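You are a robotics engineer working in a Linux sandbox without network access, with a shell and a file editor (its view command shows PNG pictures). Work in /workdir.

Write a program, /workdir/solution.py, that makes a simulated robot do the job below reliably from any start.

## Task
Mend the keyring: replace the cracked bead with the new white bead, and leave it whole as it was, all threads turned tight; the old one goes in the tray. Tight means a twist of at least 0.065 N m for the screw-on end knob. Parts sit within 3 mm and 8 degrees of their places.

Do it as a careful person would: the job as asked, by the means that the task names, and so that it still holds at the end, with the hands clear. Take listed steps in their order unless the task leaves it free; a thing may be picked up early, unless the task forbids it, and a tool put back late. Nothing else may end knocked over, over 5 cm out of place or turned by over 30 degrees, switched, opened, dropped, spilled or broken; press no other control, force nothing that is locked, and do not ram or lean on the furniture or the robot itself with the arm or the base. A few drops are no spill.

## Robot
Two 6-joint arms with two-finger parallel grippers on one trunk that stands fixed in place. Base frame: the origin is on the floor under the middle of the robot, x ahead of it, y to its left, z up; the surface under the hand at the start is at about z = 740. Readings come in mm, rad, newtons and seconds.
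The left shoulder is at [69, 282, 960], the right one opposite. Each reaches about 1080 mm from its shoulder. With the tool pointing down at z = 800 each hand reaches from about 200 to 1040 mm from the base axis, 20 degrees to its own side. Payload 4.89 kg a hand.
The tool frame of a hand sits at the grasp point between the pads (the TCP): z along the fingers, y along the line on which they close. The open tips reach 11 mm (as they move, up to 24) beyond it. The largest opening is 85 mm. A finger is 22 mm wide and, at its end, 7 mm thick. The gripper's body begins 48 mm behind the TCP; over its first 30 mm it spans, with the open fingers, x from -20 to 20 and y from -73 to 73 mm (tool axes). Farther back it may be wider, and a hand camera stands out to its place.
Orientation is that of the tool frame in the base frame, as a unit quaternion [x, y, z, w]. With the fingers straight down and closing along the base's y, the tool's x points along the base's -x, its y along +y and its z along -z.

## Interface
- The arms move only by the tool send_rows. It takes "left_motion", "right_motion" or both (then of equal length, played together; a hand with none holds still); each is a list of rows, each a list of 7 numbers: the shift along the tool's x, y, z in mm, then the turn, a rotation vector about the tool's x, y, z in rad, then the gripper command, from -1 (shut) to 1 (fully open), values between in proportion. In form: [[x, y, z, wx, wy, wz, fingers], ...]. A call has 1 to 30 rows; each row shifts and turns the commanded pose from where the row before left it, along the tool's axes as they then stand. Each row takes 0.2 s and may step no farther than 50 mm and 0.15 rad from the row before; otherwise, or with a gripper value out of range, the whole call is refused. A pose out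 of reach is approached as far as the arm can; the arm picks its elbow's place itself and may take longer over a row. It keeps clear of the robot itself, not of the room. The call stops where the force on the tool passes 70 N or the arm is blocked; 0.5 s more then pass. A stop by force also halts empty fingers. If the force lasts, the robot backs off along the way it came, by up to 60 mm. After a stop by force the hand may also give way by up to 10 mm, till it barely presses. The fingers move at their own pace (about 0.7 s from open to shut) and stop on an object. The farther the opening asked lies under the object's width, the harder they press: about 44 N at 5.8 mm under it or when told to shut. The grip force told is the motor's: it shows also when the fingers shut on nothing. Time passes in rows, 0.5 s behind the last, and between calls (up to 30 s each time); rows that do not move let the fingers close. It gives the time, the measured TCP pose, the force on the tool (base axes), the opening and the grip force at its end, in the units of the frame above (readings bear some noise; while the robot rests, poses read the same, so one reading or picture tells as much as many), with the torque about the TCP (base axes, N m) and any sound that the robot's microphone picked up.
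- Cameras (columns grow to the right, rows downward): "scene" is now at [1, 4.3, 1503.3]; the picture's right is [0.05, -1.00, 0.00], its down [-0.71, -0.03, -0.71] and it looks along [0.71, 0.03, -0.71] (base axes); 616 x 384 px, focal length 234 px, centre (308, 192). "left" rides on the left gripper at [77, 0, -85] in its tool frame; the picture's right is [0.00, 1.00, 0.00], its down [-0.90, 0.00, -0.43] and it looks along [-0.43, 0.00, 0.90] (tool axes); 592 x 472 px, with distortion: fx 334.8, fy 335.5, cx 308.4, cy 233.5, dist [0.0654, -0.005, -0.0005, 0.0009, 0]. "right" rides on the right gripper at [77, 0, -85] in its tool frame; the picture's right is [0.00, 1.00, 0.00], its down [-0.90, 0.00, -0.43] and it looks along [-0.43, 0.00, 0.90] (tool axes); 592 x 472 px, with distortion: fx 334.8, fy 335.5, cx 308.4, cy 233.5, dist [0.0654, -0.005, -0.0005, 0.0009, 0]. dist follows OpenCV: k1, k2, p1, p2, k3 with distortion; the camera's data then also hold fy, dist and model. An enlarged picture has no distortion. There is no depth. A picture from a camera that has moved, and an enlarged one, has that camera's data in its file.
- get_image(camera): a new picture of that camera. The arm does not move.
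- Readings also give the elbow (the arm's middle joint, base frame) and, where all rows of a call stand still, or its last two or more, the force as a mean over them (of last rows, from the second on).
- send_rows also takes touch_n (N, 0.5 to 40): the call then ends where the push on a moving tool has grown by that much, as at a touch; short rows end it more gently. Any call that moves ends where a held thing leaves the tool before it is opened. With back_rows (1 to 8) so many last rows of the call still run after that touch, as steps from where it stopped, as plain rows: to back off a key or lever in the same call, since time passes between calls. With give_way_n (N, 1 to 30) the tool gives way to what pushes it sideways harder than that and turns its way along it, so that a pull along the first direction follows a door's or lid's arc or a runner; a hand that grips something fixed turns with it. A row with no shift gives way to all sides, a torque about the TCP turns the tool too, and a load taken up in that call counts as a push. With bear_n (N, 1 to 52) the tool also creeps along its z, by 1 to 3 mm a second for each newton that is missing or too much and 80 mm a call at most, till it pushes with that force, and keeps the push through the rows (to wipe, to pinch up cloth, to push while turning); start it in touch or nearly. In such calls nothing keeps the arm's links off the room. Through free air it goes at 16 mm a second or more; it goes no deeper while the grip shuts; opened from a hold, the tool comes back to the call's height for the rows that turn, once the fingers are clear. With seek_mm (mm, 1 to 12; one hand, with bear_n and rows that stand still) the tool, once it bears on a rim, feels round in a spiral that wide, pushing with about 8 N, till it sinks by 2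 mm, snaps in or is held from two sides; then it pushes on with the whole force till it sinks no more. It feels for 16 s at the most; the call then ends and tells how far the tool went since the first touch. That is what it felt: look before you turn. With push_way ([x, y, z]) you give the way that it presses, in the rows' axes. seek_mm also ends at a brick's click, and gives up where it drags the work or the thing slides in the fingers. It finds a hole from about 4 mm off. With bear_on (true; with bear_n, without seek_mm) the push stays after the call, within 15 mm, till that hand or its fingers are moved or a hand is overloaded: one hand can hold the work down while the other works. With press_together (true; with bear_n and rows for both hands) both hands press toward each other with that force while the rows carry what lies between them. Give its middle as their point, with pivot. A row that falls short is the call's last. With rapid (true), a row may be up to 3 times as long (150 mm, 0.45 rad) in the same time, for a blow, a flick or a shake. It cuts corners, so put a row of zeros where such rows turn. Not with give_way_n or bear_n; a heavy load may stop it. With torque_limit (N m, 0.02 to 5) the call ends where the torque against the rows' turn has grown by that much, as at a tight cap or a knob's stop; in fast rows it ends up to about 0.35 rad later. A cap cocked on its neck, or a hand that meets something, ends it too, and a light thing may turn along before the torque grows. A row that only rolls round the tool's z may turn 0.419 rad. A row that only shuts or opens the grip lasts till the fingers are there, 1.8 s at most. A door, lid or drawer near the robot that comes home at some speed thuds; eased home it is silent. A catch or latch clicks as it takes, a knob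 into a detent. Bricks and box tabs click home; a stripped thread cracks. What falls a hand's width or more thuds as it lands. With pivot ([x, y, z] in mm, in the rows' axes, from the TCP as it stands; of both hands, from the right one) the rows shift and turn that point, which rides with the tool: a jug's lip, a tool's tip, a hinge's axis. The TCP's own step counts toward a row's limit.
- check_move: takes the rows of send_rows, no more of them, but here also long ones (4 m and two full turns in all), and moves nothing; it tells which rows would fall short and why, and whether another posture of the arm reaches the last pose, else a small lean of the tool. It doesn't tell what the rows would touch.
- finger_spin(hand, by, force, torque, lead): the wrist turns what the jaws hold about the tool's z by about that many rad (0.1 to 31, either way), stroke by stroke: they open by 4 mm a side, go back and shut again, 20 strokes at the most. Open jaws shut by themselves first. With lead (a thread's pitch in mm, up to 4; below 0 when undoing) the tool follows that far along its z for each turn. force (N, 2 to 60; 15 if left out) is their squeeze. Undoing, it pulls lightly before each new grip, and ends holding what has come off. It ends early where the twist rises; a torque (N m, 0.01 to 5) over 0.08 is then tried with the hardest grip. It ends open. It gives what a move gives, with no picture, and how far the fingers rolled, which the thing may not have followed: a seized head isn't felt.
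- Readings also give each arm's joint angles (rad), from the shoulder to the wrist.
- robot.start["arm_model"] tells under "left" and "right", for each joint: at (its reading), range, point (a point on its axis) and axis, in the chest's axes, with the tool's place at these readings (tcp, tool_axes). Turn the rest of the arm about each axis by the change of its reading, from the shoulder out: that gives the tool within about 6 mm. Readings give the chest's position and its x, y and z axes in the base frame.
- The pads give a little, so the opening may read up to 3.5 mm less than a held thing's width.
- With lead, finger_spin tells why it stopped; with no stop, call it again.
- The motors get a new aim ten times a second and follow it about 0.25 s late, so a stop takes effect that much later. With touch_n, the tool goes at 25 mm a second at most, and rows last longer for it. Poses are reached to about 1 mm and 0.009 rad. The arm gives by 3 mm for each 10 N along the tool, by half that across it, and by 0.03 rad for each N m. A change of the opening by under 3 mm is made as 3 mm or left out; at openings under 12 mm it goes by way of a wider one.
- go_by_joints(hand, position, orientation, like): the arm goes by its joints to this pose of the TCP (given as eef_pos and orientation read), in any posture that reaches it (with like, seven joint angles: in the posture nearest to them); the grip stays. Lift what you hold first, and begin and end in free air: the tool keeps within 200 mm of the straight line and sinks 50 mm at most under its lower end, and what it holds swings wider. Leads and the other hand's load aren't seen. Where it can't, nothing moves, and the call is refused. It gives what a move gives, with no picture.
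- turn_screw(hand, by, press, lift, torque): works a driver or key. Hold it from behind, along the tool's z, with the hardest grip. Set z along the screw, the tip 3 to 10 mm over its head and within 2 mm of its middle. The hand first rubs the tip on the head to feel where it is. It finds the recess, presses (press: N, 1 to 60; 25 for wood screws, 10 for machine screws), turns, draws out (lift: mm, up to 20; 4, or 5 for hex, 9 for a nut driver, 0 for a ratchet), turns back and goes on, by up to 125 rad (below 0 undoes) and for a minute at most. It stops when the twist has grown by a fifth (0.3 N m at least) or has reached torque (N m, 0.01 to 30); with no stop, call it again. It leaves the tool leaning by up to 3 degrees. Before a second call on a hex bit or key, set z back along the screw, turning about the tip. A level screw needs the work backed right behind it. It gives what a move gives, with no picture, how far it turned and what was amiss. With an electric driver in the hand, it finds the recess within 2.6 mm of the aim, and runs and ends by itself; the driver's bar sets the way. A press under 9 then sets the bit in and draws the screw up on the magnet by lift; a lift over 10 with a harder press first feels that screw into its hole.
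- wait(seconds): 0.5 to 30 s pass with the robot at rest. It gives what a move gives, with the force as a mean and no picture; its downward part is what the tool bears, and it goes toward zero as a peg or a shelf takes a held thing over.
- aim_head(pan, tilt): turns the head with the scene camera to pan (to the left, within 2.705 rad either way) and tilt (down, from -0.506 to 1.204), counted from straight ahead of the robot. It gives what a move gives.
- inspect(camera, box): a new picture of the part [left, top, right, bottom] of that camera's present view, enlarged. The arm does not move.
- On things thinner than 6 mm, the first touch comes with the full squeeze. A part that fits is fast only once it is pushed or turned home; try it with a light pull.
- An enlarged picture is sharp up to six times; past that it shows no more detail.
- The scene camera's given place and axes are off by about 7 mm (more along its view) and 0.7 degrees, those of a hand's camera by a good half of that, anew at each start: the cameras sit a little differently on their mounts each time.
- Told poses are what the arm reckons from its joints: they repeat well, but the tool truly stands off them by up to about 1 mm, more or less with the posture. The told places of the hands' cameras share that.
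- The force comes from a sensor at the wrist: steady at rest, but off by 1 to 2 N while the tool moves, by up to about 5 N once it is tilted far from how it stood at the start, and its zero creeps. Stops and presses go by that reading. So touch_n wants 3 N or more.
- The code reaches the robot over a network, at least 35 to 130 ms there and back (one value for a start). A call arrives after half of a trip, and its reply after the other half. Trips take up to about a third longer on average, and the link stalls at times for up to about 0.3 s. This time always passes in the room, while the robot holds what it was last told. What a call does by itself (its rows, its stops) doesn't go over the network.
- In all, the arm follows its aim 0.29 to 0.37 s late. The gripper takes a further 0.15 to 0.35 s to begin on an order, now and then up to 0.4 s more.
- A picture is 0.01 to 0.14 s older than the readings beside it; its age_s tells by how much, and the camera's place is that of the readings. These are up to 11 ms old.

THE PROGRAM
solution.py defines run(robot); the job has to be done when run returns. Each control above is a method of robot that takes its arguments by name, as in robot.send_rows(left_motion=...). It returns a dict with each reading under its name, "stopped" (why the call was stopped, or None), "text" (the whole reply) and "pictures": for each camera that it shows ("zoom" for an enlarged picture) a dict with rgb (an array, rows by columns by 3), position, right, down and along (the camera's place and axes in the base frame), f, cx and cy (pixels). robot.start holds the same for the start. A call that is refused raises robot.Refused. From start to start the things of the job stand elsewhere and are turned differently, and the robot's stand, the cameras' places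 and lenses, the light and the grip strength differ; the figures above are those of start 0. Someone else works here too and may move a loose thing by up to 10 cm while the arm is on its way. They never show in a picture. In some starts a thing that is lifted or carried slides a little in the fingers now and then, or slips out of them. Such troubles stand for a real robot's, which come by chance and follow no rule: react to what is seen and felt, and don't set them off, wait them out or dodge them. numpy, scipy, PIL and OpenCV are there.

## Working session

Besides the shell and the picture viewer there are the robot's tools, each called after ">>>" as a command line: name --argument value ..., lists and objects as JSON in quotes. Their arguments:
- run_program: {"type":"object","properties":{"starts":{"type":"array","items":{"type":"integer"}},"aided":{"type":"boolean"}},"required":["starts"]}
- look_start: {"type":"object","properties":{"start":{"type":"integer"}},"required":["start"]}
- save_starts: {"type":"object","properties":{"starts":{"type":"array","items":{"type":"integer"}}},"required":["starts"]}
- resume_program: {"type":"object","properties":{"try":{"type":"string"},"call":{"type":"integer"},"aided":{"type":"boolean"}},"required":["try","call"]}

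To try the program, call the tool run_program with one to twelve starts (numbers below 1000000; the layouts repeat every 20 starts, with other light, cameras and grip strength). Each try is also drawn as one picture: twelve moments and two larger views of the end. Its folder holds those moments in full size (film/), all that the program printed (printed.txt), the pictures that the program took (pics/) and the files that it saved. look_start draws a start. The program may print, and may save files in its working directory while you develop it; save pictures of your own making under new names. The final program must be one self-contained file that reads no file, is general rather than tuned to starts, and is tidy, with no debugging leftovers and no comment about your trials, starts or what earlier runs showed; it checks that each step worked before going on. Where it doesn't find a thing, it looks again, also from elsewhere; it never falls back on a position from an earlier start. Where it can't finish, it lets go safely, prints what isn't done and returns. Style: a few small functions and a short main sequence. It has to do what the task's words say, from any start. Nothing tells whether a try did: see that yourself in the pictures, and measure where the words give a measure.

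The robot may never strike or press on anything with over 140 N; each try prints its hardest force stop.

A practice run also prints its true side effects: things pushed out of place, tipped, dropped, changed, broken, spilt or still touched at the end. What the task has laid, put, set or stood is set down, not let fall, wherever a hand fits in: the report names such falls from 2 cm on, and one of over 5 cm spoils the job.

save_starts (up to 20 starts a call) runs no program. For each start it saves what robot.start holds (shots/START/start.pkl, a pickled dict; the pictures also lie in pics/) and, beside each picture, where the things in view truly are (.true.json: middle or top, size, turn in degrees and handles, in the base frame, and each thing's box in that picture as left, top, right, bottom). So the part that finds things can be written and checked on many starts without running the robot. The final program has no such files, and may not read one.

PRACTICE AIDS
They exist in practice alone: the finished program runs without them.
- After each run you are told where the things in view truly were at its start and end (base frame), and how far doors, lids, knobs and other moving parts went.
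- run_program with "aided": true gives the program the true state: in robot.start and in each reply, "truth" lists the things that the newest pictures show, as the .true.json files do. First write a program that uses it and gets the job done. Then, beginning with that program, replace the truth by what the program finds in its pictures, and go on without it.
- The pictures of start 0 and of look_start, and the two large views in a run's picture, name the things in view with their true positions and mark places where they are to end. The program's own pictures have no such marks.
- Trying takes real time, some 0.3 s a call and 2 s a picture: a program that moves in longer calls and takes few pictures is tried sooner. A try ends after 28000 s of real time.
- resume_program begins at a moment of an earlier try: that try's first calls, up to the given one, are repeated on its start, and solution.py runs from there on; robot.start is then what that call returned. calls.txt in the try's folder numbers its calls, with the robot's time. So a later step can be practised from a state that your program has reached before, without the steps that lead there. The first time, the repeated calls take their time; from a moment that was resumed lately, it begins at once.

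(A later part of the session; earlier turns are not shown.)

```bash
cd /workdir && cat dev/debug.py && cat dev/lg.py && cat dev/sheet.py && ls runs && ls runs/011 runs/011/*
```

```text
# ---------------- dev logging ----------------
import contextlib, traceback, pickle, functools
np.set_printoptions(suppress=True, precision=2, linewidth=200)
_S = dict(depth=0, t=0, truth=None, log=[], stack=[], n=0)
def _f(x):
    if isinstance(x, Part): return x.name
    if isinstance(x, np.ndarray): return str(x.round(2)) if x.size <= 6 else '.'
    if isinstance(x, (float, np.floating)): return f'{x:.2f}'
    if isinstance(x, tuple): return '(' + ','.join(map(_f, x)) + ')'
    if isinstance(x, list):
        for k, v in globals().items():
            if v is x: return k
        return f'[{len(x)}]'
    if isinstance(x, View): return 'view'
    return str(x)
def _wrap(cls, name, post=None):
    fn = getattr(cls, name)
    @functools.wraps(fn)
    def w(self, *a, **k):
        _S['depth'] += 1; _S['stack'].append(name + ''.join(':' + x.name for x in a if isinstance(x, Part))); out = '!'
        try:
            out = fn(self, *a, **k); return out
        finally:
            _S['depth'] -= 1; _S['stack'].pop()
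            print(' ' * _S['depth'] + f"{name}({','.join(map(_f, a))}) -> {_f(out)}", f"t={_S['t']} #{_S['n']}", post(self, a) if post else '')
    setattr(cls, name, w)
_NAMES = {'end knob': 'screw', 'bicone': 'large', 'rondelle': 'gold', 'white bead': 'white', 'cracked bead': 'crack', 'bar': 'keyring bar'}
def _true(m, name):
    c = [t for t in _S['truth'] or [] if t['name'].startswith(_NAMES[name]) and 'centre' in t]
    if not c: return ''
    t = min(c, key=lambda t: np.linalg.norm(t['centre'] - m.arm.pos))
    return f"TRUE {t['centre']} yaw {t['yaw']} tilt {t['tilt']}"
def _state(m, a):
    names = [x.name for x in a if isinstance(x, Part)] or ['bar']
    return f"pos {m.arm.pos} res {m.arm.pos - m.arm.aim} gap {m.arm.gap} tip {_f(m.tip)} grasp {_f(getattr(m, 'grasp', None))} " + _true(m, names[0])
for _c in (Bench, Mender):
    for _n, _v in list(vars(_c).items()):
        if callable(_v) and _n not in ('__init__', 'travel', 'stow', 'lookouts', 'calibrate', 'stroke'): _wrap(_c, _n, _state)
_wrap(Bench, 'calibrate', lambda m, a: f"tip {m.tip} mount {m.arm.mount[:3]} {np.degrees(m.arm.mount[3:])} miss " + str(np.ravel([(View(p, m.arm.mount).project(m.tip + UP * .5) - px) / View(p).scale(m.tip) for p, px in a[0]])))
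_wrap(Mender, 'stroke', lambda m, a: _state(m, [KNOB]))
_wrap(View, 'match'); _wrap(View, 'blobs')
_wrap(Arm, 'feel_down', lambda s, a: f"pos {s.pos} F {_S['F']}")
class _Robot:
    def __init__(s, r): s._r = r; s.start = r.start; s.Refused = r.Refused
    def __getattr__(s, name):
        def call(**k):
            r = getattr(s._r, name)(**k); _S['n'] += 1
            _S['t'] = r.get('t', _S['t']); _S['truth'] = r.get('truth')
            if name == 'send_rows': _S['F'] = r[('left' if 'left_motion' in k else 'right') + '_force']
            if name == 'inspect':
                p = dict(r['pictures']['zoom']); p['rgb'] = None
                _S['log'].append(dict(tag='/'.join(_S['stack']), n=_S['n'], pic=p, truth=r.get('truth')))
            return r
        return call
_run = run
def run(robot):
    with open('out.txt', 'w', buffering=1) as f, contextlib.redirect_stdout(f):
        try: _run(_Robot(robot))
        except Exception: traceback.print_exc(file=f)
    pickle.dump(_S['log'], open('log.pkl', 'wb'))
    print(''.join(l[:130].rstrip() + '\n' for l in open('out.txt') if l.startswith(('Tr', 'The')) or 'Error' in l)[-600:])
import sys; sys.path.insert(0,'/workdir/dev')
import glob, json
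from sheet import *
from core import *
np.set_printoptions(suppress=True, precision=2, linewidth=200)
def logs(run):
    L=load(run); files=sorted(glob.glob(f'/workdir/runs/{run}/pics/*_zoom.png'), key=lambda f:int(f.split('/')[-1].split('_')[0]))
    assert len(L)==len(files), (len(L),len(files))
    for e,f in zip(L,files): e['pic']['rgb']=np.ascontiguousarray(cv2.imread(f)[...,::-1]); e['file']=f
    return L
def over(v, shapes, place, px, mm=16):
    im=np.clip(v.rgb*1.2,0,255).astype(np.uint8).copy()
    for p in v.outline(shapes[0]+place)[0]+px-v.project(place): cv2.circle(im,tuple(np.int32(p.round())),1,(0,255,0),-1)
    u,w=np.int32(px); h=int(mm*v.scale(place)); im=cv2.copyMakeBorder(im,600,600,600,600,cv2.BORDER_CONSTANT)
    return im[w+600-h:w+600+h,u+600-int(h*1.24):u+600+int(h*1.24)]
import sys,pickle,cv2,numpy as np
def sheet(ims, n, w=296, out='pics/m.png'):
    h=int(w*476/592)
    M=np.zeros((h*((len(ims)+n-1)//n),w*n,3),np.uint8)
    for k,(i,t) in enumerate(ims):
        i=cv2.resize(np.ascontiguousarray(i[...,::-1]),(w,h),interpolation=cv2.INTER_AREA); cv2.putText(i,t,(3,12),0,0.4,(0,255,255),1)
        M[k//n*h:k//n*h+h,k%n*w:k%n*w+w]=i
    cv2.imwrite(out,M)
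def load(run): return pickle.load(open(f'/workdir/runs/{run}/log.pkl','rb'))
002_start0
003_start0
004_start0
005_start0
005_start1
005_start6
006_start0
006_start11
006_start2
006_start3
007_start0
007_start1
007_start2
007_start3
007_start4
007_start6
007_start7
007_start8
008_start0
008_start1
008_start10
008_start11
008_start2
008_start3
008_start4
008_start5
008_start6
008_start7
008_start8
008_start9
009_start0
009_start1
009_start10
009_start11
009_start2
009_start3
009_start4
009_start5
009_start6
009_start7
009_start8
009_start9
010_start1
011_start0
011_start1
011_start3
011_start6ls: cannot access 'runs/011': No such file or directory
ls: cannot access 'runs/011/*': No such file or directory
```

```bash
cd /workdir && cat -n dev/core.py | sed -n 694,740p; ls runs/011_start3; cut -c1-260 runs/011_start3/out.txt | grep -v "match(\|blobs(" | head -120
```

```text
   694	
   695	def persist(step, *parts, tries=5):
   696	    """Do a step, beginning it anew after each setback."""
   697	    for left in reversed(range(tries)):
   698	        try:
   699	            return step(*parts)
   700	        except Setback as setback:
   701	            if not left:
   702	                raise
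   703	            print(f"Trying again: {setback}.")
   704	
   705	
   706	def run(robot):
   707	    mender = Mender(robot)
   708	    try:
   709	        persist(mender.find_keyring, tries=2)
   710	        persist(mender.find_part, WHITE, tries=2)
   711	        for part in (KNOB, BICONE, RONDELLE):
   712	            persist(mender.remove, part)
   713	        persist(mender.discard, CRACKED)
   714	        for part in (WHITE, RONDELLE, BICONE, KNOB):
   715	            persist(mender.refit, part)
   716	        mender.tighten()
   717	        print("The keyring is mended and the cracked bead is in the tray.")
   718	    except (Setback, robot.Refused) as setback:
   719	        print(f"The keyring is not mended: {setback}.")
   720	    mender.withdraw()
calls.txt
film
film.png
log.pkl
out.txt
pics
printed.txt
solution.py
  spot_holder(view,[905.37  -8.9  760.  ]) -> True t=7.3 #7 pos [ 500.3 -420.2 1130.6] res [ 0.03 -0.52  0.8 ] gap 29.4 tip [749.48  -3.7  850.  ] grasp None TRUE [752.0, 2.0, 805.0] yaw 0.0 tilt 0
 spot_from_head() -> None t=7.3 #7 pos [ 500.3 -420.2 1130.6] res [ 0.03 -0.52  0.8 ] gap 29.4 tip [749.48  -3.7  850.  ] grasp None TRUE [752.0, 2.0, 805.0] yaw 0.0 tilt 0
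  spot_holder(view,[749.48  -3.7  850.  ]) -> True t=13.7 #10 pos [ 637.5  -70.3 1034.9] res [-0.69  0.58 -0.1 ] gap 29.4 tip [749.68   9.16 850.  ] grasp None TRUE [752.0, 2.0, 805.0] yaw 0.0 tilt 0
 find_holder() -> None t=13.7 #10 pos [ 637.5  -70.3 1034.9] res [-0.69  0.58 -0.1 ] gap 29.4 tip [749.68   9.16 850.  ] grasp None TRUE [752.0, 2.0, 805.0] yaw 0.0 tilt 0
 sight_knob([1],20) -> None t=19.1 #13 pos [ 639.1  -59.2 1034.8] res [-0.2   0.31 -0.2 ] gap 29.4 tip [749.68   9.16 850.  ] grasp None TRUE [752.0, 2.0, 805.0] yaw 0.0 tilt 0
 sight_knob([2],20) -> None t=20.9 #15 pos [ 639.1  -59.2 1034.8] res [-0.2   0.31 -0.2 ] gap 29.4 tip [749.68   9.16 850.  ] grasp None TRUE [752.0, 2.0, 805.0] yaw 0.0 tilt 0
 sight_knob([3],20) -> None t=22.7 #17 pos [ 639.2  -59.3 1034.9] res [-0.1   0.21 -0.1 ] gap 29.4 tip [749.68   9.16 850.  ] grasp None TRUE [752.0, 2.0, 805.0] yaw 0.0 tilt 0
 calibrate([3],10) -> None t=22.7 #17 tip [754.09   3.   852.7 ] mount [-2.4  -0.82 -0.32] [0.03 0.31 0.07] miss [-0.   -0.01  0.01  0.02 -0.01 -0.01]
  sight_knob([4],10) -> None t=27.3 #21 pos [754.    3.3 907.5] res [-0.09  0.3  -0.2 ] gap 29.4 tip [754.09   3.   852.7 ] grasp None TRUE [752.0, 2.0, 805.0] yaw 0.0 tilt 0
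  sight_knob([5],10) -> None t=29.3 #23 pos [754.    3.4 907.6] res [-0.09  0.4  -0.1 ] gap 29.4 tip [754.09   3.   852.7 ] grasp None TRUE [752.0, 2.0, 805.0] yaw 0.0 tilt 0
  sight_knob([6],10) -> None t=31.0 #25 pos [753.8   3.2 908. ] res [-0.29  0.2   0.3 ] gap 29.4 tip [754.09   3.   852.7 ] grasp None TRUE [752.0, 2.0, 805.0] yaw 0.0 tilt 0
  sight_knob([7],10) -> None t=32.8 #27 pos [753.8   3.3 907.9] res [-0.29  0.3   0.2 ] gap 29.4 tip [754.09   3.   852.7 ] grasp None TRUE [752.0, 2.0, 805.0] yaw 0.0 tilt 0
  calibrate([7],10) -> None t=32.8 #27 tip [751.65   2.33 855.85] mount [-4.25  0.67  2.02] [-0.15 -0.06  0.27] miss [ 0.01 -0.1   0.09  0.08 -0.09 -0.06 -0.2   0.01  0.13  0.1  -0.11  0.02  0.14 -0.05]
  feel_down(874.55) -> True t=42.1 #31 pos [751.1   2.3 888.4] F [-0.4, -0.3, 0.9]
  calibrate([7],0.01) -> None t=42.1 #31 tip [751.65   2.32 857.7 ] mount [-4.24  1.47  0.36] [-0.14 -0.06  0.27] miss [ 0.01 -0.11  0.09  0.08 -0.08 -0.06 -0.2   0.01  0.13  0.1  -0.11  0.02  0.14 -0.05]
 measure_keyring([7]) -> None t=46.3 #34 pos [752.2   2.5 906. ] res [0.55 0.18 0.3 ] gap 30.1 tip [751.65   2.32 857.7 ] grasp None TRUE [752.0, 2.0, 805.0] yaw 0.0 tilt 0
find_keyring() -> None t=46.3 #34 pos [752.2   2.5 906. ] res [0.55 0.18 0.3 ] gap 30.1 tip [751.65   2.32 857.7 ] grasp None TRUE [752.0, 2.0, 805.0] yaw 0.0 tilt 0
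  identify(white bead,[722.77 -10.01 756.2 ]) -> None t=50.7 #39 pos [ 641.2  -65.  1042.7] res [0.51 0.4  0.  ] gap 30.1 tip [751.65   2.32 857.7 ] grasp None TRUE [627.0, -3.0, 756.0] yaw 0.0 tilt 0
  identify(white bead,[734.78  29.9  756.2 ]) -> None t=50.7 #40 pos [ 641.2  -65.  1042.7] res [0.51 0.4  0.  ] gap 30.1 tip [751.65   2.32 857.7 ] grasp None TRUE [627.0, -3.0, 756.0] yaw 0.0 tilt 0
  identify(white bead,[785.36  -8.67 756.2 ]) -> None t=50.7 #41 pos [ 641.2  -65.  1042.7] res [0.51 0.4  0.  ] gap 30.1 tip [751.65   2.32 857.7 ] grasp None TRUE [627.0, -3.0, 756.0] yaw 0.0 tilt 0
  identify(white bead,[787.57  29.4  756.2 ]) -> None t=50.7 #42 pos [ 641.2  -65.  1042.7] res [0.51 0.4  0.  ] gap 30.1 tip [751.65   2.32 857.7 ] grasp None TRUE [627.0, -3.0, 756.0] yaw 0.0 tilt 0
  identify(white bead,[757.86  85.71 756.2 ]) -> None t=50.7 #43 pos [ 641.2  -65.  1042.7] res [0.51 0.4  0.  ] gap 30.1 tip [751.65   2.32 857.7 ] grasp None TRUE [627.0, -3.0, 756.0] yaw 0.0 tilt 0
  identify(white bead,[626.74  -0.76 756.2 ]) -> [626.8   -2.73 756.2 ] t=50.7 #44 pos [ 641.2  -65.  1042.7] res [0.51 0.4  0.  ] gap 30.1 tip [751.65   2.32 857.7 ] grasp None TRUE [627.0, -3.0, 756.0] yaw 0.0 tilt 0
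 spot_part(white bead) -> view t=50.7 #44 pos [ 641.2  -65.  1042.7] res [0.51 0.4  0.  ] gap 30.1 tip [751.65   2.32 857.7 ] grasp None TRUE [627.0, -3.0, 756.0] yaw 0.0 tilt 0
find_part(white bead) -> None t=50.7 #44 pos [ 641.2  -65.  1042.7] res [0.51 0.4  0.  ] gap 30.1 tip [751.65   2.32 857.7 ] grasp None TRUE [627.0, -3.0, 756.0] yaw 0.0 tilt 0
   stroke(2.80,-2.80,0.40) -> None t=67.4 #51 pos [752.2   2.8 876.6] res [ 0.55  0.48 -0.7 ] gap 13.9 tip [751.65   2.32 857.7 ] grasp [ 0.   0.  18.7] TRUE [752.0, 3.0, 859.0] yaw -39.0 tilt 0
   stroke(2.80,-2.80,0.40) -> None t=79.1 #56 pos [751.9   2.6 877.1] res [ 0.25  0.28 -0.6 ] gap 13.6 tip [751.65   2.32 857.7 ] grasp [ 0.   0.  18.7] TRUE [751.0, 3.0, 859.0] yaw -78.0 tilt 1
   stroke(2.80,-2.80,0.40) -> None t=90.6 #61 pos [752.1   2.7 877.6] res [ 0.45  0.38 -0.5 ] gap 13.9 tip [751.65   2.32 857.7 ] grasp [ 0.   0.  18.7] TRUE [752.0, 3.0, 860.0] yaw -117.0 tilt 0
   stroke(2.80,-2.80,0.40) -> None t=102.5 #66 pos [751.9   2.9 877.9] res [ 0.25  0.58 -0.6 ] gap 13.6 tip [751.65   2.32 857.7 ] grasp [ 0.   0.  18.7] TRUE [751.0, 3.0, 860.0] yaw -157.0 tilt 0
   stroke(2.80,-2.80,0.40) -> None t=114.2 #71 pos [751.9   2.4 878.5] res [ 0.25  0.08 -0.4 ] gap 13.6 tip [751.65   2.32 857.7 ] grasp [ 0.   0.  18.7] TRUE [751.0, 2.0, 861.0] yaw 163.0 tilt 0
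   stroke(2.80,-2.80,0.40) -> None t=125.7 #76 pos [752.    2.5 879.2] res [ 0.35  0.18 -0.1 ] gap 13.9 tip [751.65   2.32 857.7 ] grasp [ 0.   0.  18.7] TRUE [752.0, 3.0, 861.0] yaw 124.0 tilt 0
   stroke(2.80,-2.80,0.40) -> None t=137.6 #81 pos [751.8   2.1 879.2] res [ 0.15 -0.22 -0.5 ] gap 13.9 tip [751.65   2.32 857.7 ] grasp [ 0.   0.  18.7] TRUE [752.0, 2.0, 861.0] yaw 84.0 tilt 0
   stroke(2.80,-2.80,0.40) -> None t=149.4 #86 pos [752.    2.3 879.6] res [ 0.35 -0.02 -0.5 ] gap 13.9 tip [751.65   2.32 857.7 ] grasp [ 0.   0.  18.7] TRUE [752.0, 3.0, 862.0] yaw 45.0 tilt 1
   bicone_stayed() -> True t=150.9 #88 pos [752.1   2.6 894.2] res [0.45 0.28 0.1 ] gap 13.9 tip [751.65   2.32 857.7 ] grasp [ 0.   0.  18.7] TRUE [752.0, 2.0, 805.0] yaw 2.0 tilt 0
  unscrew() -> False t=153.2 #89 pos [752.    2.4 893.9] res [ 0.35  0.08 -0.2 ] gap 13.9 tip [751.65   2.32 857.7 ] grasp [ 0.   0.  18.7] TRUE [752.0, 2.0, 805.0] yaw 2.0 tilt 0
 take(end knob) -> False t=153.2 #89 pos [752.    2.4 893.9] res [ 0.35  0.08 -0.2 ] gap 13.9 tip [751.65   2.32 857.7 ] grasp [ 0.   0.  18.7] TRUE [752.0, 2.0, 876.0] yaw -115.0 tilt 1
  free_spot() -> [754.65 -54.68 747.7 ] t=155.0 #92 pos [751.9   2.2 905. ] res [ 0.25 -0.12 -0.7 ] gap 13.9 tip [751.65   2.32 857.7 ] grasp [ 0.   0.  18.7] TRUE [752.0, 2.0, 805.0] yaw 2.0 tilt 0
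  choose_pose([754.65 -54.68 754.2 ],[ 0.   0.  18.7],[11]) -> (1.50,0.00) t=155.0 #93 pos [751.9   2.2 905. ] res [ 0.25 -0.12 -0.7 ] gap 13.9 tip [751.65   2.32 857.7 ] grasp [ 0.   0.  18.7] TRUE [752.0, 2.0, 805.0] yaw 2.0 tilt 0
   feel_down(766.90) -> True t=166.2 #96 pos [754.7 -54.2 772.5] F [-0.2, -0.4, 0.9]
  lower([754.65 -54.68 754.2 ]) -> -0.40 t=166.2 #96 pos [754.7 -54.2 772.5] res [0. 0. 0.] gap 13.9 tip [751.65   2.32 857.7 ] grasp [ 0.   0.  18.7] TRUE [752.0, 2.0, 805.0] yaw 2.0 tilt 0
  identify(end knob,[754.65 -54.68 754.2 ]) -> [754.29 -53.68 754.2 ] t=169.5 #99 pos [754.4 -54.6 802.1] res [-0.3 -0.4 -0.4] gap 30.1 tip [751.65   2.32 857.7 ] grasp [ 0.   0.  18.7] TRUE [755.0, -54.0, 755.0] yaw -51.0 tilt 0
 set_aside(end knob) -> None t=169.5 #99 pos [754.4 -54.6 802.1] res [-0.3 -0.4 -0.4] gap 30.1 tip [751.65   2.32 857.7 ] grasp [ 0.   0.  18.7] TRUE [755.0, -54.0, 755.0] yaw -51.0 tilt 0
remove(end knob) -> None t=169.5 #99 pos [754.4 -54.6 802.1] res [-0.3 -0.4 -0.4] gap 30.1 tip [751.65   2.32 857.7 ] grasp [ 0.   0.  18.7] TRUE [755.0, -54.0, 755.0] yaw -51.0 tilt 0
  sight_tip() -> None t=174.7 #102 pos [751.5   2.5 904.8] res [-0.15  0.18 -0.9 ] gap 30.1 tip [751.12   2.41 857.7 ] grasp [ 0.   0.  18.7] TRUE [752.0, 2.0, 805.0] yaw 2.0 tilt 0
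  sight_on_bar(bicone) -> [751.17   2.27 842.7 ] t=175.6 #104 pos [750.7   2.3 905.2] res [-0.42 -0.11 -0.5 ] gap 30.1 tip [751.12   2.41 857.7 ] grasp [ 0.   0.  18.7] TRUE [752.0, 2.0, 843.0] yaw 2.0 tilt 0
  feel_down(860.40) -> False t=180.4 #106 pos [750.5   2.3 860. ] F [-0.5, 0.0, 0.6]
  close_on(bicone,[751.17   2.27 842.7 ]) -> None t=182.1 #107 pos [750.4   2.3 859.9] res [-0.77  0.03 -0.5 ] gap 18.0 tip [751.12   2.41 857.7 ] grasp [-0.77  0.   17.2 ] TRUE [752.0, 2.0, 843.0] yaw 2.0 tilt 0
 take(bicone) -> None t=184.4 #108 pos [750.5   2.3 905.4] res [-0.67  0.03 -0.3 ] gap 18.0 tip [751.12   2.41 857.7 ] grasp [-0.77  0.   17.2 ] TRUE [752.0, 2.0, 888.0] yaw 2.0 tilt 0
  free_spot() -> [718.12 -56.59 747.7 ] t=185.2 #110 pos [750.5   2.3 905.3] res [-0.62 -0.11 -0.4 ] gap 18.0 tip [751.12   2.41 857.7 ] grasp [-0.77  0.   17.2 ] TRUE [752.0, 2.0, 805.0] yaw 2.0 tilt 0
  choose_pose([718.12 -56.59 756.7 ],[-0.77  0.   17.2 ],[11]) -> (1.20,0.00) t=185.2 #111 pos [750.5   2.3 905.3] res [-0.62 -0.11 -0.4 ] gap 18.0 tip [751.12   2.41 857.7 ] grasp [-0.77  0.   17.2 ] TRUE [752.0, 2.0, 805.0] yaw 2.0 tilt 0
   feel_down(767.90) -> True t=196.9 #114 pos [717.9 -57.3 774.3] F [-0.6, 0.0, 1.6]
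  lower([718.12 -56.59 756.7 ]) -> 0.40 t=196.9 #114 pos [717.9 -57.3 774.3] res [0. 0. 0.] gap 18.0 tip [751.12   2.41 857.7 ] grasp [-0.77  0.   17.2 ] TRUE [752.0, 2.0, 805.0] yaw 2.0 tilt 0
  identify(bicone,[718.12 -56.59 756.7 ]) -> [717.97 -55.79 756.7 ] t=200.0 #117 pos [717.7 -57.6 804.2] res [-0.2 -0.3 -0.1] gap 30.1 tip [751.12   2.41 857.7 ] grasp [-0.77  0.   17.2 ] TRUE [718.0, -56.0, 757.0] yaw 71.0 tilt 0
 set_aside(bicone) -> None t=200.0 #117 pos [717.7 -57.6 804.2] res [-0.2 -0.3 -0.1] gap 30.1 tip [751.12   2.41 857.7 ] grasp [-0.77  0.   17.2 ] TRUE [718.0, -56.0, 757.0] yaw 71.0 tilt 0
remove(bicone) -> None t=200.0 #117 pos [717.7 -57.6 804.2] res [-0.2 -0.3 -0.1] gap 30.1 tip [751.12   2.41 857.7 ] grasp [-0.77  0.   17.2 ] TRUE [718.0, -56.0, 757.0] yaw 71.0 tilt 0
  sight_tip() -> None t=204.8 #120 pos [750.3   2.2 905.3] res [-0.82 -0.21 -0.4 ] gap 30.1 tip [751.03   2.33 857.7 ] grasp [-0.77  0.   17.2 ] TRUE [752.0, 2.0, 805.0] yaw 2.0 tilt 0
  sight_on_bar(rondelle) -> [751.3    2.28 829.7 ] t=205.8 #122 pos [750.3   2.2 905.8] res [-0.73 -0.13  0.1 ] gap 30.1 tip [751.03   2.33 857.7 ] grasp [-0.77  0.   17.2 ] TRUE [752.0, 2.0, 830.0] yaw 2.0 tilt 0
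  feel_down(850.40) -> False t=211.0 #124 pos [750.3   2.4 850.8] F [-0.8, -0.1, 0.9]
  close_on(rondelle,[751.3    2.28 829.7 ]) -> None t=213.3 #125 pos [750.2   2.4 850.9] res [-1.1   0.12  0.5 ] gap 13.9 tip [751.03   2.33 857.7 ] grasp [-1.06 -0.   21.2 ] TRUE [752.0, 2.0, 830.0] yaw 2.0 tilt 1
 take(rondelle) -> None t=215.9 #126 pos [749.8   2.2 905.6] res [-1.5  -0.08 -0.1 ] gap 13.9 tip [751.03   2.33 857.7 ] grasp [-1.06 -0.   21.2 ] TRUE [751.0, 2.0, 885.0] yaw 2.0 tilt 1
  free_spot() -> [686.03 -34.67 747.7 ] t=216.8 #128 pos [749.9   2.3 905.5] res [-1.13 -0.03 -0.2 ] gap 13.9 tip [751.03   2.33 857.7 ] grasp [-1.06 -0.   21.2 ] TRUE [752.0, 2.0, 805.0] yaw 2.0 tilt 0
  choose_pose([686.03 -34.67 751.7 ],[-1.06 -0.   21.2 ],[11]) -> (0.00,0.00) t=216.8 #129 pos [749.9   2.3 905.5] res [-1.13 -0.03 -0.2 ] gap 13.9 tip [751.03   2.33 857.7 ] grasp [-1.06 -0.   21.2 ] TRUE [752.0, 2.0, 805.0] yaw 2.0 tilt 0
   feel_down(766.90) -> True t=226.8 #132 pos [684.5 -35.4 773. ] F [-0.3, 0.0, 1.4]
  lower([686.03 -34.67 751.7 ]) -> 0.10 t=226.8 #132 pos [684.5 -35.4 773. ] res [0. 0. 0.] gap 13.9 tip [751.03   2.33 857.7 ] grasp [-1.06 -0.   21.2 ] TRUE [752.0, 2.0, 805.0] yaw 2.0 tilt 0
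  identify(rondelle,[686.03 -34.67 751.7 ]) -> [685.79 -35.55 751.7 ] t=229.9 #135 pos [684.3 -35.7 802.8] res [-0.2 -0.3 -0.2] gap 30.1 tip [751.03   2.33 857.7 ] grasp [-1.06 -0.   21.2 ] TRUE [686.0, -35.0, 752.0] yaw 2.0 tilt 0
 set_aside(rondelle) -> None t=229.9 #135 pos [684.3 -35.7 802.8] res [-0.2 -0.3 -0.2] gap 30.1 tip [751.03   2.33 857.7 ] grasp [-1.06 -0.   21.2 ] TRUE [686.0, -35.0, 752.0] yaw 2.0 tilt 0
remove(rondelle) -> None t=229.9 #135 pos [684.3 -35.7 802.8] res [-0.2 -0.3 -0.2] gap 30.1 tip [751.03   2.33 857.7 ] grasp [-1.06 -0.   21.2 ] TRUE [686.0, -35.0, 752.0] yaw 2.0 tilt 0
 find_tray() -> None t=235.5 #139 pos [ 639.5  -64.9 1042.9] res [-0.6   0.55  0.2 ] gap 30.1 tip [751.03   2.33 857.7 ] grasp [-1.06 -0.   21.2 ] TRUE [752.0, 2.0, 805.0] yaw 2.0 tilt 0
  sight_tip() -> None t=239.0 #141 pos [750.4   2.3 906.1] res [-0.63 -0.03  0.4 ] gap 30.1 tip [750.98   2.4  857.7 ] grasp [-1.06 -0.   21.2 ] TRUE [752.0, 2.0, 805.0] yaw 2.0 tilt 0
  sight_on_bar(cracked bead) -> [751.31   2.31 817.2 ] t=239.9 #143 pos [750.4   2.3 906.3] res [-0.58 -0.1   0.6 ] gap 30.1 tip [750.98   2.4  857.7 ] grasp [-1.06 -0.   21.2 ] TRUE [752.0, 2.0, 817.0] yaw 2.0 tilt 0
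  feel_down(834.90) -> False t=245.8 #145 pos [750.4   2.5 835.5] F [-0.8, -0.2, 1.1]
  close_on(cracked bead,[751.31   2.31 817.2 ]) -> None t=247.4 #146 pos [750.4   2.5 835.5] res [-0.91  0.19  0.6 ] gap 18.9 tip [750.98   2.4  857.7 ] grasp [-0.84 -0.   18.3 ] TRUE [752.0, 2.0, 817.0] yaw 2.0 tilt 0
 take(cracked bead) -> None t=250.5 #147 pos [750.3   2.5 906. ] res [-1.01  0.19  0.3 ] gap 18.9 tip [750.98   2.4  857.7 ] grasp [-0.84 -0.   18.3 ] TRUE [752.0, 2.0, 888.0] yaw 2.0 tilt 0
 choose_pose([898.04  -4.79 760.2 ],[-0.84 -0.   18.3 ],[49]) -> (0.28,0.24) t=250.5 #162 pos [750.3   2.5 906. ] res [-1.01  0.19  0.3 ] gap 18.9 tip [750.98   2.4  857.7 ] grasp [-0.84 -0.   18.3 ] TRUE [752.0, 2.0, 805.0] yaw 2.0 tilt 0
  feel_down(771.78) -> True t=261.6 #166 pos [891.2  -6.6 778.7] F [-0.4, 0.2, 1.6]
 lower([898.04  -4.79 760.2 ]) -> 0.92 t=261.6 #166 pos [891.2  -6.6 778.7] res [0. 0. 0.] gap 18.9 tip [750.98   2.4  857.7 ] grasp [-0.84 -0.   18.3 ] TRUE [752.0, 2.0, 805.0] yaw 2.0 tilt 0
 tray_holds_bead() -> True t=265.7 #169 pos [891.   -6.4 858.7] res [-0.2  0.2  0. ] gap 30.4 tip [750.98   2.4  857.7 ] grasp [-0.84 -0.   18.3 ] TRUE [752.0, 2.0, 805.0] yaw 2.0 tilt 0
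discard(cracked bead) -> None t=265.7 #169 pos [891.   -6.4 858.7] res [-0.2  0.2  0. ] gap 30.4 tip [750.98   2.4  857.7 ] grasp [-0.84 -0.   18.3 ] TRUE [899.0, -4.0, 760.0] yaw 18.0 tilt 0
  choose_pose([626.8   -2.73 756.2 ],[ 0.   0.  17.7],[33]) -> (0.00,0) t=265.7 #170 pos [891.   -6.4 858.7] res [-0.2  0.2  0. ] gap 30.4 tip [750.98   2.4  857.7 ] grasp [-0.84 -0.   18.3 ] TRUE [752.0, 2.0, 805.0] yaw 2.0 tilt 0
   identify(white bead,[623.58  -4.14 756.2 ]) -> [626.75  -2.71 756.2 ] t=269.4 #174 pos [626.   -2.  905.4] res [-0.8   0.73 -0.3 ] gap 30.4 tip [750.98   2.4  857.7 ] grasp [-0.84 -0.   18.3 ] TRUE [627.0, -3.0, 756.0] yaw 0.0 tilt 0
  spot_part(white bead) -> view t=269.4 #174 pos [626.   -2.  905.4] res [-0.8   0.73 -0.3 ] gap 30.4 tip [750.98   2.4  857.7 ] grasp [-0.84 -0.   18.3 ] TRUE [627.0, -3.0, 756.0] yaw 0.0 tilt 0
  choose_pose([626.75  -2.71 756.2 ],[ 0.   0.  17.7],[33],.) -> (0.00,0) t=269.4 #175 pos [626.   -2.  905.4] res [-0.8   0.73 -0.3 ] gap 30.4 tip [750.98   2.4  857.7 ] grasp [-0.84 -0.   18.3 ] TRUE [752.0, 2.0, 805.0] yaw 2.0 tilt 0
  identify(white bead,[626.75  -2.71 756.2 ]) -> [626.7   -2.51 756.2 ] t=275.6 #178 pos [626.5  -1.5 804.7] res [-0.25  1.21  0.8 ] gap 30.4 tip [750.98   2.4  857.7 ] grasp [-0.84 -0.   18.3 ] TRUE [627.0, -3.0, 756.0] yaw 0.0 tilt 0
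  feel_down(764.90) -> True t=281.4 #180 pos [626.6  -1.7 771.1] F [-0.5, -0.7, 1.0]
  close_on(white bead,[626.7   -2.51 756.2 ]) -> None t=283.9 #182 pos [626.4  -2.5 774. ] res [-0.3   0.01 -0.6 ] gap 18.9 tip [750.98   2.4  857.7 ] grasp [-0.34 -0.   17.8 ] TRUE [627.0, -2.0, 757.0] yaw 0.0 tilt 1
 pick(white bead) -> None t=283.9 #182 pos [626.4  -2.5 774. ] res [-0.3   0.01 -0.6 ] gap 18.9 tip [750.98   2.4  857.7 ] grasp [-0.34 -0.   17.8 ] TRUE [627.0, -2.0, 757.0] yaw 0.0 tilt 1
  sight_tip(.) -> None t=287.8 #185 pos [750.5   2.5 906. ] res [-0.48  0.1   0.3 ] gap 18.9 tip [750.99   2.25 857.7 ] grasp [-0.34 -0.   17.8 ] TRUE [752.0, 2.0, 805.0] yaw 2.0 tilt 0
  check_grasp(white bead) -> [ 0.1  -0.03  0.  ] t=287.8 #186 pos [750.5   2.5 906. ] res [-0.48  0.1   0.3 ] gap 18.9 tip [750.99   2.25 857.7 ] grasp [-0.34 -0.   17.8 ] TRUE [751.0, 3.0, 888.0] yaw 0.0 tilt 1
  feel_down(878.00) -> False t=294.3 #188 pos [750.4   1.8 877.1] F [-0.8, -0.4, 0.8]
   feel_down(829.00) -> True t=299.7 #190 pos [750.4   2.2 834.5] F [-0.4, -0.8, 1.4]
  lower([750.99   2.25 817.2 ]) -> -0.50 t=299.7 #190 pos [750.4   2.2 834.5] res [0. 0. 0.] gap 18.9 tip [750.99   2.25 857.7 ] grasp [-0.29 -0.03 17.8 ] TRUE [752.0, 2.0, 805.0] yaw 2.0 tilt 0
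 thread(white bead) -> None t=301.4 #191 pos [750.4   2.2 834.5] res [0. 0. 0.] gap 30.4 tip [750.99   2.25 857.7 ] grasp [-0.29 -0.03 17.8 ] TRUE [751.0, 2.0, 817.0] yaw 0.0 tilt 0
 sight_on_bar(white bead) -> [750.75   2.19 817.2 ] t=303.9 #194 pos [751.5   2.1 905. ] res [ 0.51 -0.15 -0.7 ] gap 30.4 tip [750.99   2.25 857.7 ] grasp [-0.29 -0.03 17.8 ] TRUE [751.0, 2.0, 817.0] yaw 0.0 tilt 0
refit(white bead) -> None t=303.9 #194 pos [751.5   2.1 905. ] res [ 0.51 -0.15 -0.7 ] gap 30.4 tip [750.99   2.25 857.7 ] grasp [-0.29 -0.03 17.8 ] TRUE [751.0, 2.0, 817.0] yaw 0.0 tilt 0
  choose_pose([686.03 -34.67 751.7 ],[ 0.   0.  20.7],[33]) -> (0.00,0) t=303.9 #195 pos [751.5   2.1 905. ] res [ 0.51 -0.15 -0.7 ] gap 30.4 tip [750.99   2.25 857.7 ] grasp [-0.29 -0.03 17.8 ] TRUE [752.0, 2.0, 805.0] yaw 2.0 tilt 0
   identify(rondelle,[688.15 -37.19 751.7 ]) -> [685.77 -35.44 751.7 ] t=305.1 #198 pos [686.  -34.8 905.4] res [-0.03 -0.13 -0.3 ] gap 30.4 tip [750.99   2.25 857.7 ] grasp [-0.29 -0.03 17.8 ] TRUE [752.0, 3.0, 805.0] yaw 2.0 tilt 0
  spot_part(rondelle) -> view t=305.1 #198 pos [686.  -34.8 905.4] res [-0.03 -0.13 -0.3 ] gap 30.4 tip [750.99   2.25 857.7 ] grasp [-0.29 -0.03 17.8 ] TRUE [752.0, 3.0, 805.0] yaw 2.0 tilt 0
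  choose_pose([685.77 -35.44 751.7 ],[ 0.   0.  20.7],[33],.) -> (0.00,0) t=305.1 #199 pos [686.  -34.8 905.4] res [-0.03 -0.13 -0.3 ] gap 30.4 tip [750.99   2.25 857.7 ] grasp [-0.29 -0.03 17.8 ] TRUE [752.0, 2.0, 805.0] yaw 2.0 tilt 0
  identify(rondelle,[685.77 -35.44 751.7 ]) -> [685.59 -35.36 751.7 ] t=311.3 #202 pos [685.4 -35.6 802. ] res [-0.37 -0.16 -0.4 ] gap 30.4 tip [750.99   2.25 857.7 ] grasp [-0.29 -0.03 17.8 ] TRUE [686.0, -35.0, 752.0] yaw 2.0 tilt 0
  feel_down(763.40) -> True t=316.4 #204 pos [685.5 -35.9 771.2] F [-1.0, -0.6, 1.4]
  close_on(rondelle,[685.59 -35.36 751.7 ]) -> None t=318.9 #206 pos [685.4 -35.9 773.2] res [-0.19 -0.54  0.  ] gap 13.9 tip [750.99   2.25 857.7 ] grasp [-0.19  0.   21.5 ] TRUE [686.0, -36.0, 753.0] yaw 3.0 tilt 1
 pick(rondelle) -> None t=318.9 #206 pos [685.4 -35.9 773.2] res [-0.19 -0.54  0.  ] gap 13.9 tip [750.99   2.25 857.7 ] grasp [-0.19  0.   21.5 ] TRUE [686.0, -36.0, 753.0] yaw 3.0 tilt 1
  sight_tip(.) -> None t=322.5 #209 pos [751.1   2.1 905.4] res [ 0.11 -0.15 -0.3 ] gap 13.9 tip [750.99   2.2  857.7 ] grasp [-0.19  0.   21.5 ] TRUE [752.0, 2.0, 805.0] yaw 2.0 tilt 0
  check_grasp(rondelle) -> [-0.73 -0.12 -0.  ] t=322.5 #210 pos [751.1   2.1 905.4] res [ 0.11 -0.15 -0.3 ] gap 13.9 tip [750.99   2.2  857.7 ] grasp [-0.19  0.   21.5 ] TRUE [752.0, 2.0, 885.0] yaw 3.0 tilt 1
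  feel_down(877.20) -> False t=329.0 #212 pos [751.2   2.1 876.2] F [-0.6, -0.4, 0.6]
   feel_down(845.20) -> True t=333.8 #214 pos [751.3   2.1 850.3] F [-1.2, -0.8, 1.9]
  lower([750.99   2.2  829.7 ]) -> -0.90 t=333.8 #214 pos [751.3   2.1 850.3] res [0. 0. 0.] gap 13.9 tip [750.99   2.2  857.7 ] grasp [-0.56 -0.12 21.5 ] TRUE [752.0, 2.0, 805.0] yaw 2.0 tilt 0
 thread(rondelle) -> None t=335.5 #215 pos [751.3   2.1 850.3] res [0. 0. 0.] gap 30.4 tip [750.99   2.2  857.7 ] grasp [-0.56 -0.12 21.5 ] TRUE [752.0, 3.0, 830.0] yaw 3.0 tilt 0
 sight_on_bar(rondelle) -> [751.2    2.46 829.7 ] t=337.8 #218 pos [751.1   2.2 905.2] res [ 0.11 -0.   -0.5 ] gap 30.4 tip [750.99   2.2  857.7 ] grasp [-0.56 -0.12 21.5 ] TRUE [752.0, 3.0, 830.0] yaw 3.0 tilt 0
refit(rondelle) -> None t=337.8 #218 pos [751.1   2.2 905.2] res [ 0.11 -0.   -0.5 ] gap 30.4 tip [750.99   2.2  857.7 ] grasp [-0.56 -0.12 21.5 ] TRUE [752.0, 3.0, 830.0] yaw 3.0 tilt 0
  choose_pose([718.12 -56.59 756.7 ],[ 0.   0.  17.7],[33]) -> (1.20,0) t=337.8 #219 pos [751.1   2.2 905.2] res [ 0.11 -0.   -0.5 ] gap 30.4 tip [750.99   2.2  857.7 ] grasp [-0.56 -0.12 21.5 ] TRUE [752.0, 2.0, 805.0] yaw 2.0 tilt 0
   identify(bicone,[717.62 -57.09 756.7 ]) -> [717.93 -56.25 756.7 ] t=340.4 #222 pos [717.3 -55.8 904.8] res [-0.82  0.79 -0.9 ] gap 30.4 tip [750.99   2.2  857.7 ] grasp [-0.56 -0.12 21.5 ] TRUE [752.0, 3.0, 792.0] yaw 2.0 tilt 0
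  spot_part(bicone) -> view t=340.4 #222 pos [717.3 -55.8 904.8] res [-0.82  0.79 -0.9 ] gap 30.4 tip [750.99   2.2  857.7 ] grasp [-0.56 -0.12 21.5 ] TRUE [752.0, 3.0, 792.0] yaw 2.0 tilt 0
  choose_pose([717.93 -56.25 756.7 ],[ 0.   0.  17.7],[33],.) -> (-1.50,0) t=340.4 #223 pos [717.3 -55.8 904.8] res [-0.82  0.79 -0.9 ] gap 30.4 tip [750.99   2.2  857.7 ] grasp [-0.56 -0.12 21.5 ] TRUE [752.0, 2.0, 805.0] yaw 2.0 tilt 0
  identify(bicone,[717.93 -56.25 756.7 ]) -> [717.97 -56.27 756.7 ] t=350.4 #226 pos [717.7 -56.3 804.5] res [-0.23 -0.05  0.1 ] gap 30.4 tip [750.99   2.2  857.7 ] grasp [-0.56 -0.12 21.5 ] TRUE [718.0, -56.0, 757.0] yaw 71.0 tilt 0
  feel_down(765.40) -> True t=355.8 #228 pos [717.9 -56.7 771.3] F [-0.5, 0.0, 1.1]
  close_on(bicone,[717.97 -56.27 756.7 ]) -> None t=358.3 #230 pos [717.9 -56.  775.4] res [-0.07  0.27  0.1 ] gap 16.4 tip [750.99   2.2  857.7 ] grasp [-0.25 -0.   18.7 ] TRUE [718.0, -56.0, 758.0] yaw 71.0 tilt 0
 pick(bicone) -> None t=358.3 #230 pos [717.9 -56.  775.4] res [-0.07  0.27  0.1 ] gap 16.4 tip [750.99   2.2  857.7 ] grasp [-0.25 -0.   18.7 ] TRUE [718.0, -56.0, 758.0] yaw 71.0 tilt 0
  sight_tip(.) -> None t=363.6 #233 pos [750.7   2.4 905.5] res [-0.29  0.2  -0.2 ] gap 16.4 tip [750.98   2.34 857.7 ] grasp [-0.25 -0.   18.7 ] TRUE [752.0, 2.0, 805.0] yaw 2.0 tilt 0
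  check_grasp(bicone) -> [-1.    0.02  0.  ] t=363.6 #234 pos [750.7   2.4 905.5] res [-0.29  0.2  -0.2 ] gap 16.4 tip [750.98   2.34 857.7 ] grasp [-0.25 -0.   18.7 ] TRUE [751.0, 2.0, 888.0] yaw 157.0 tilt 0
```

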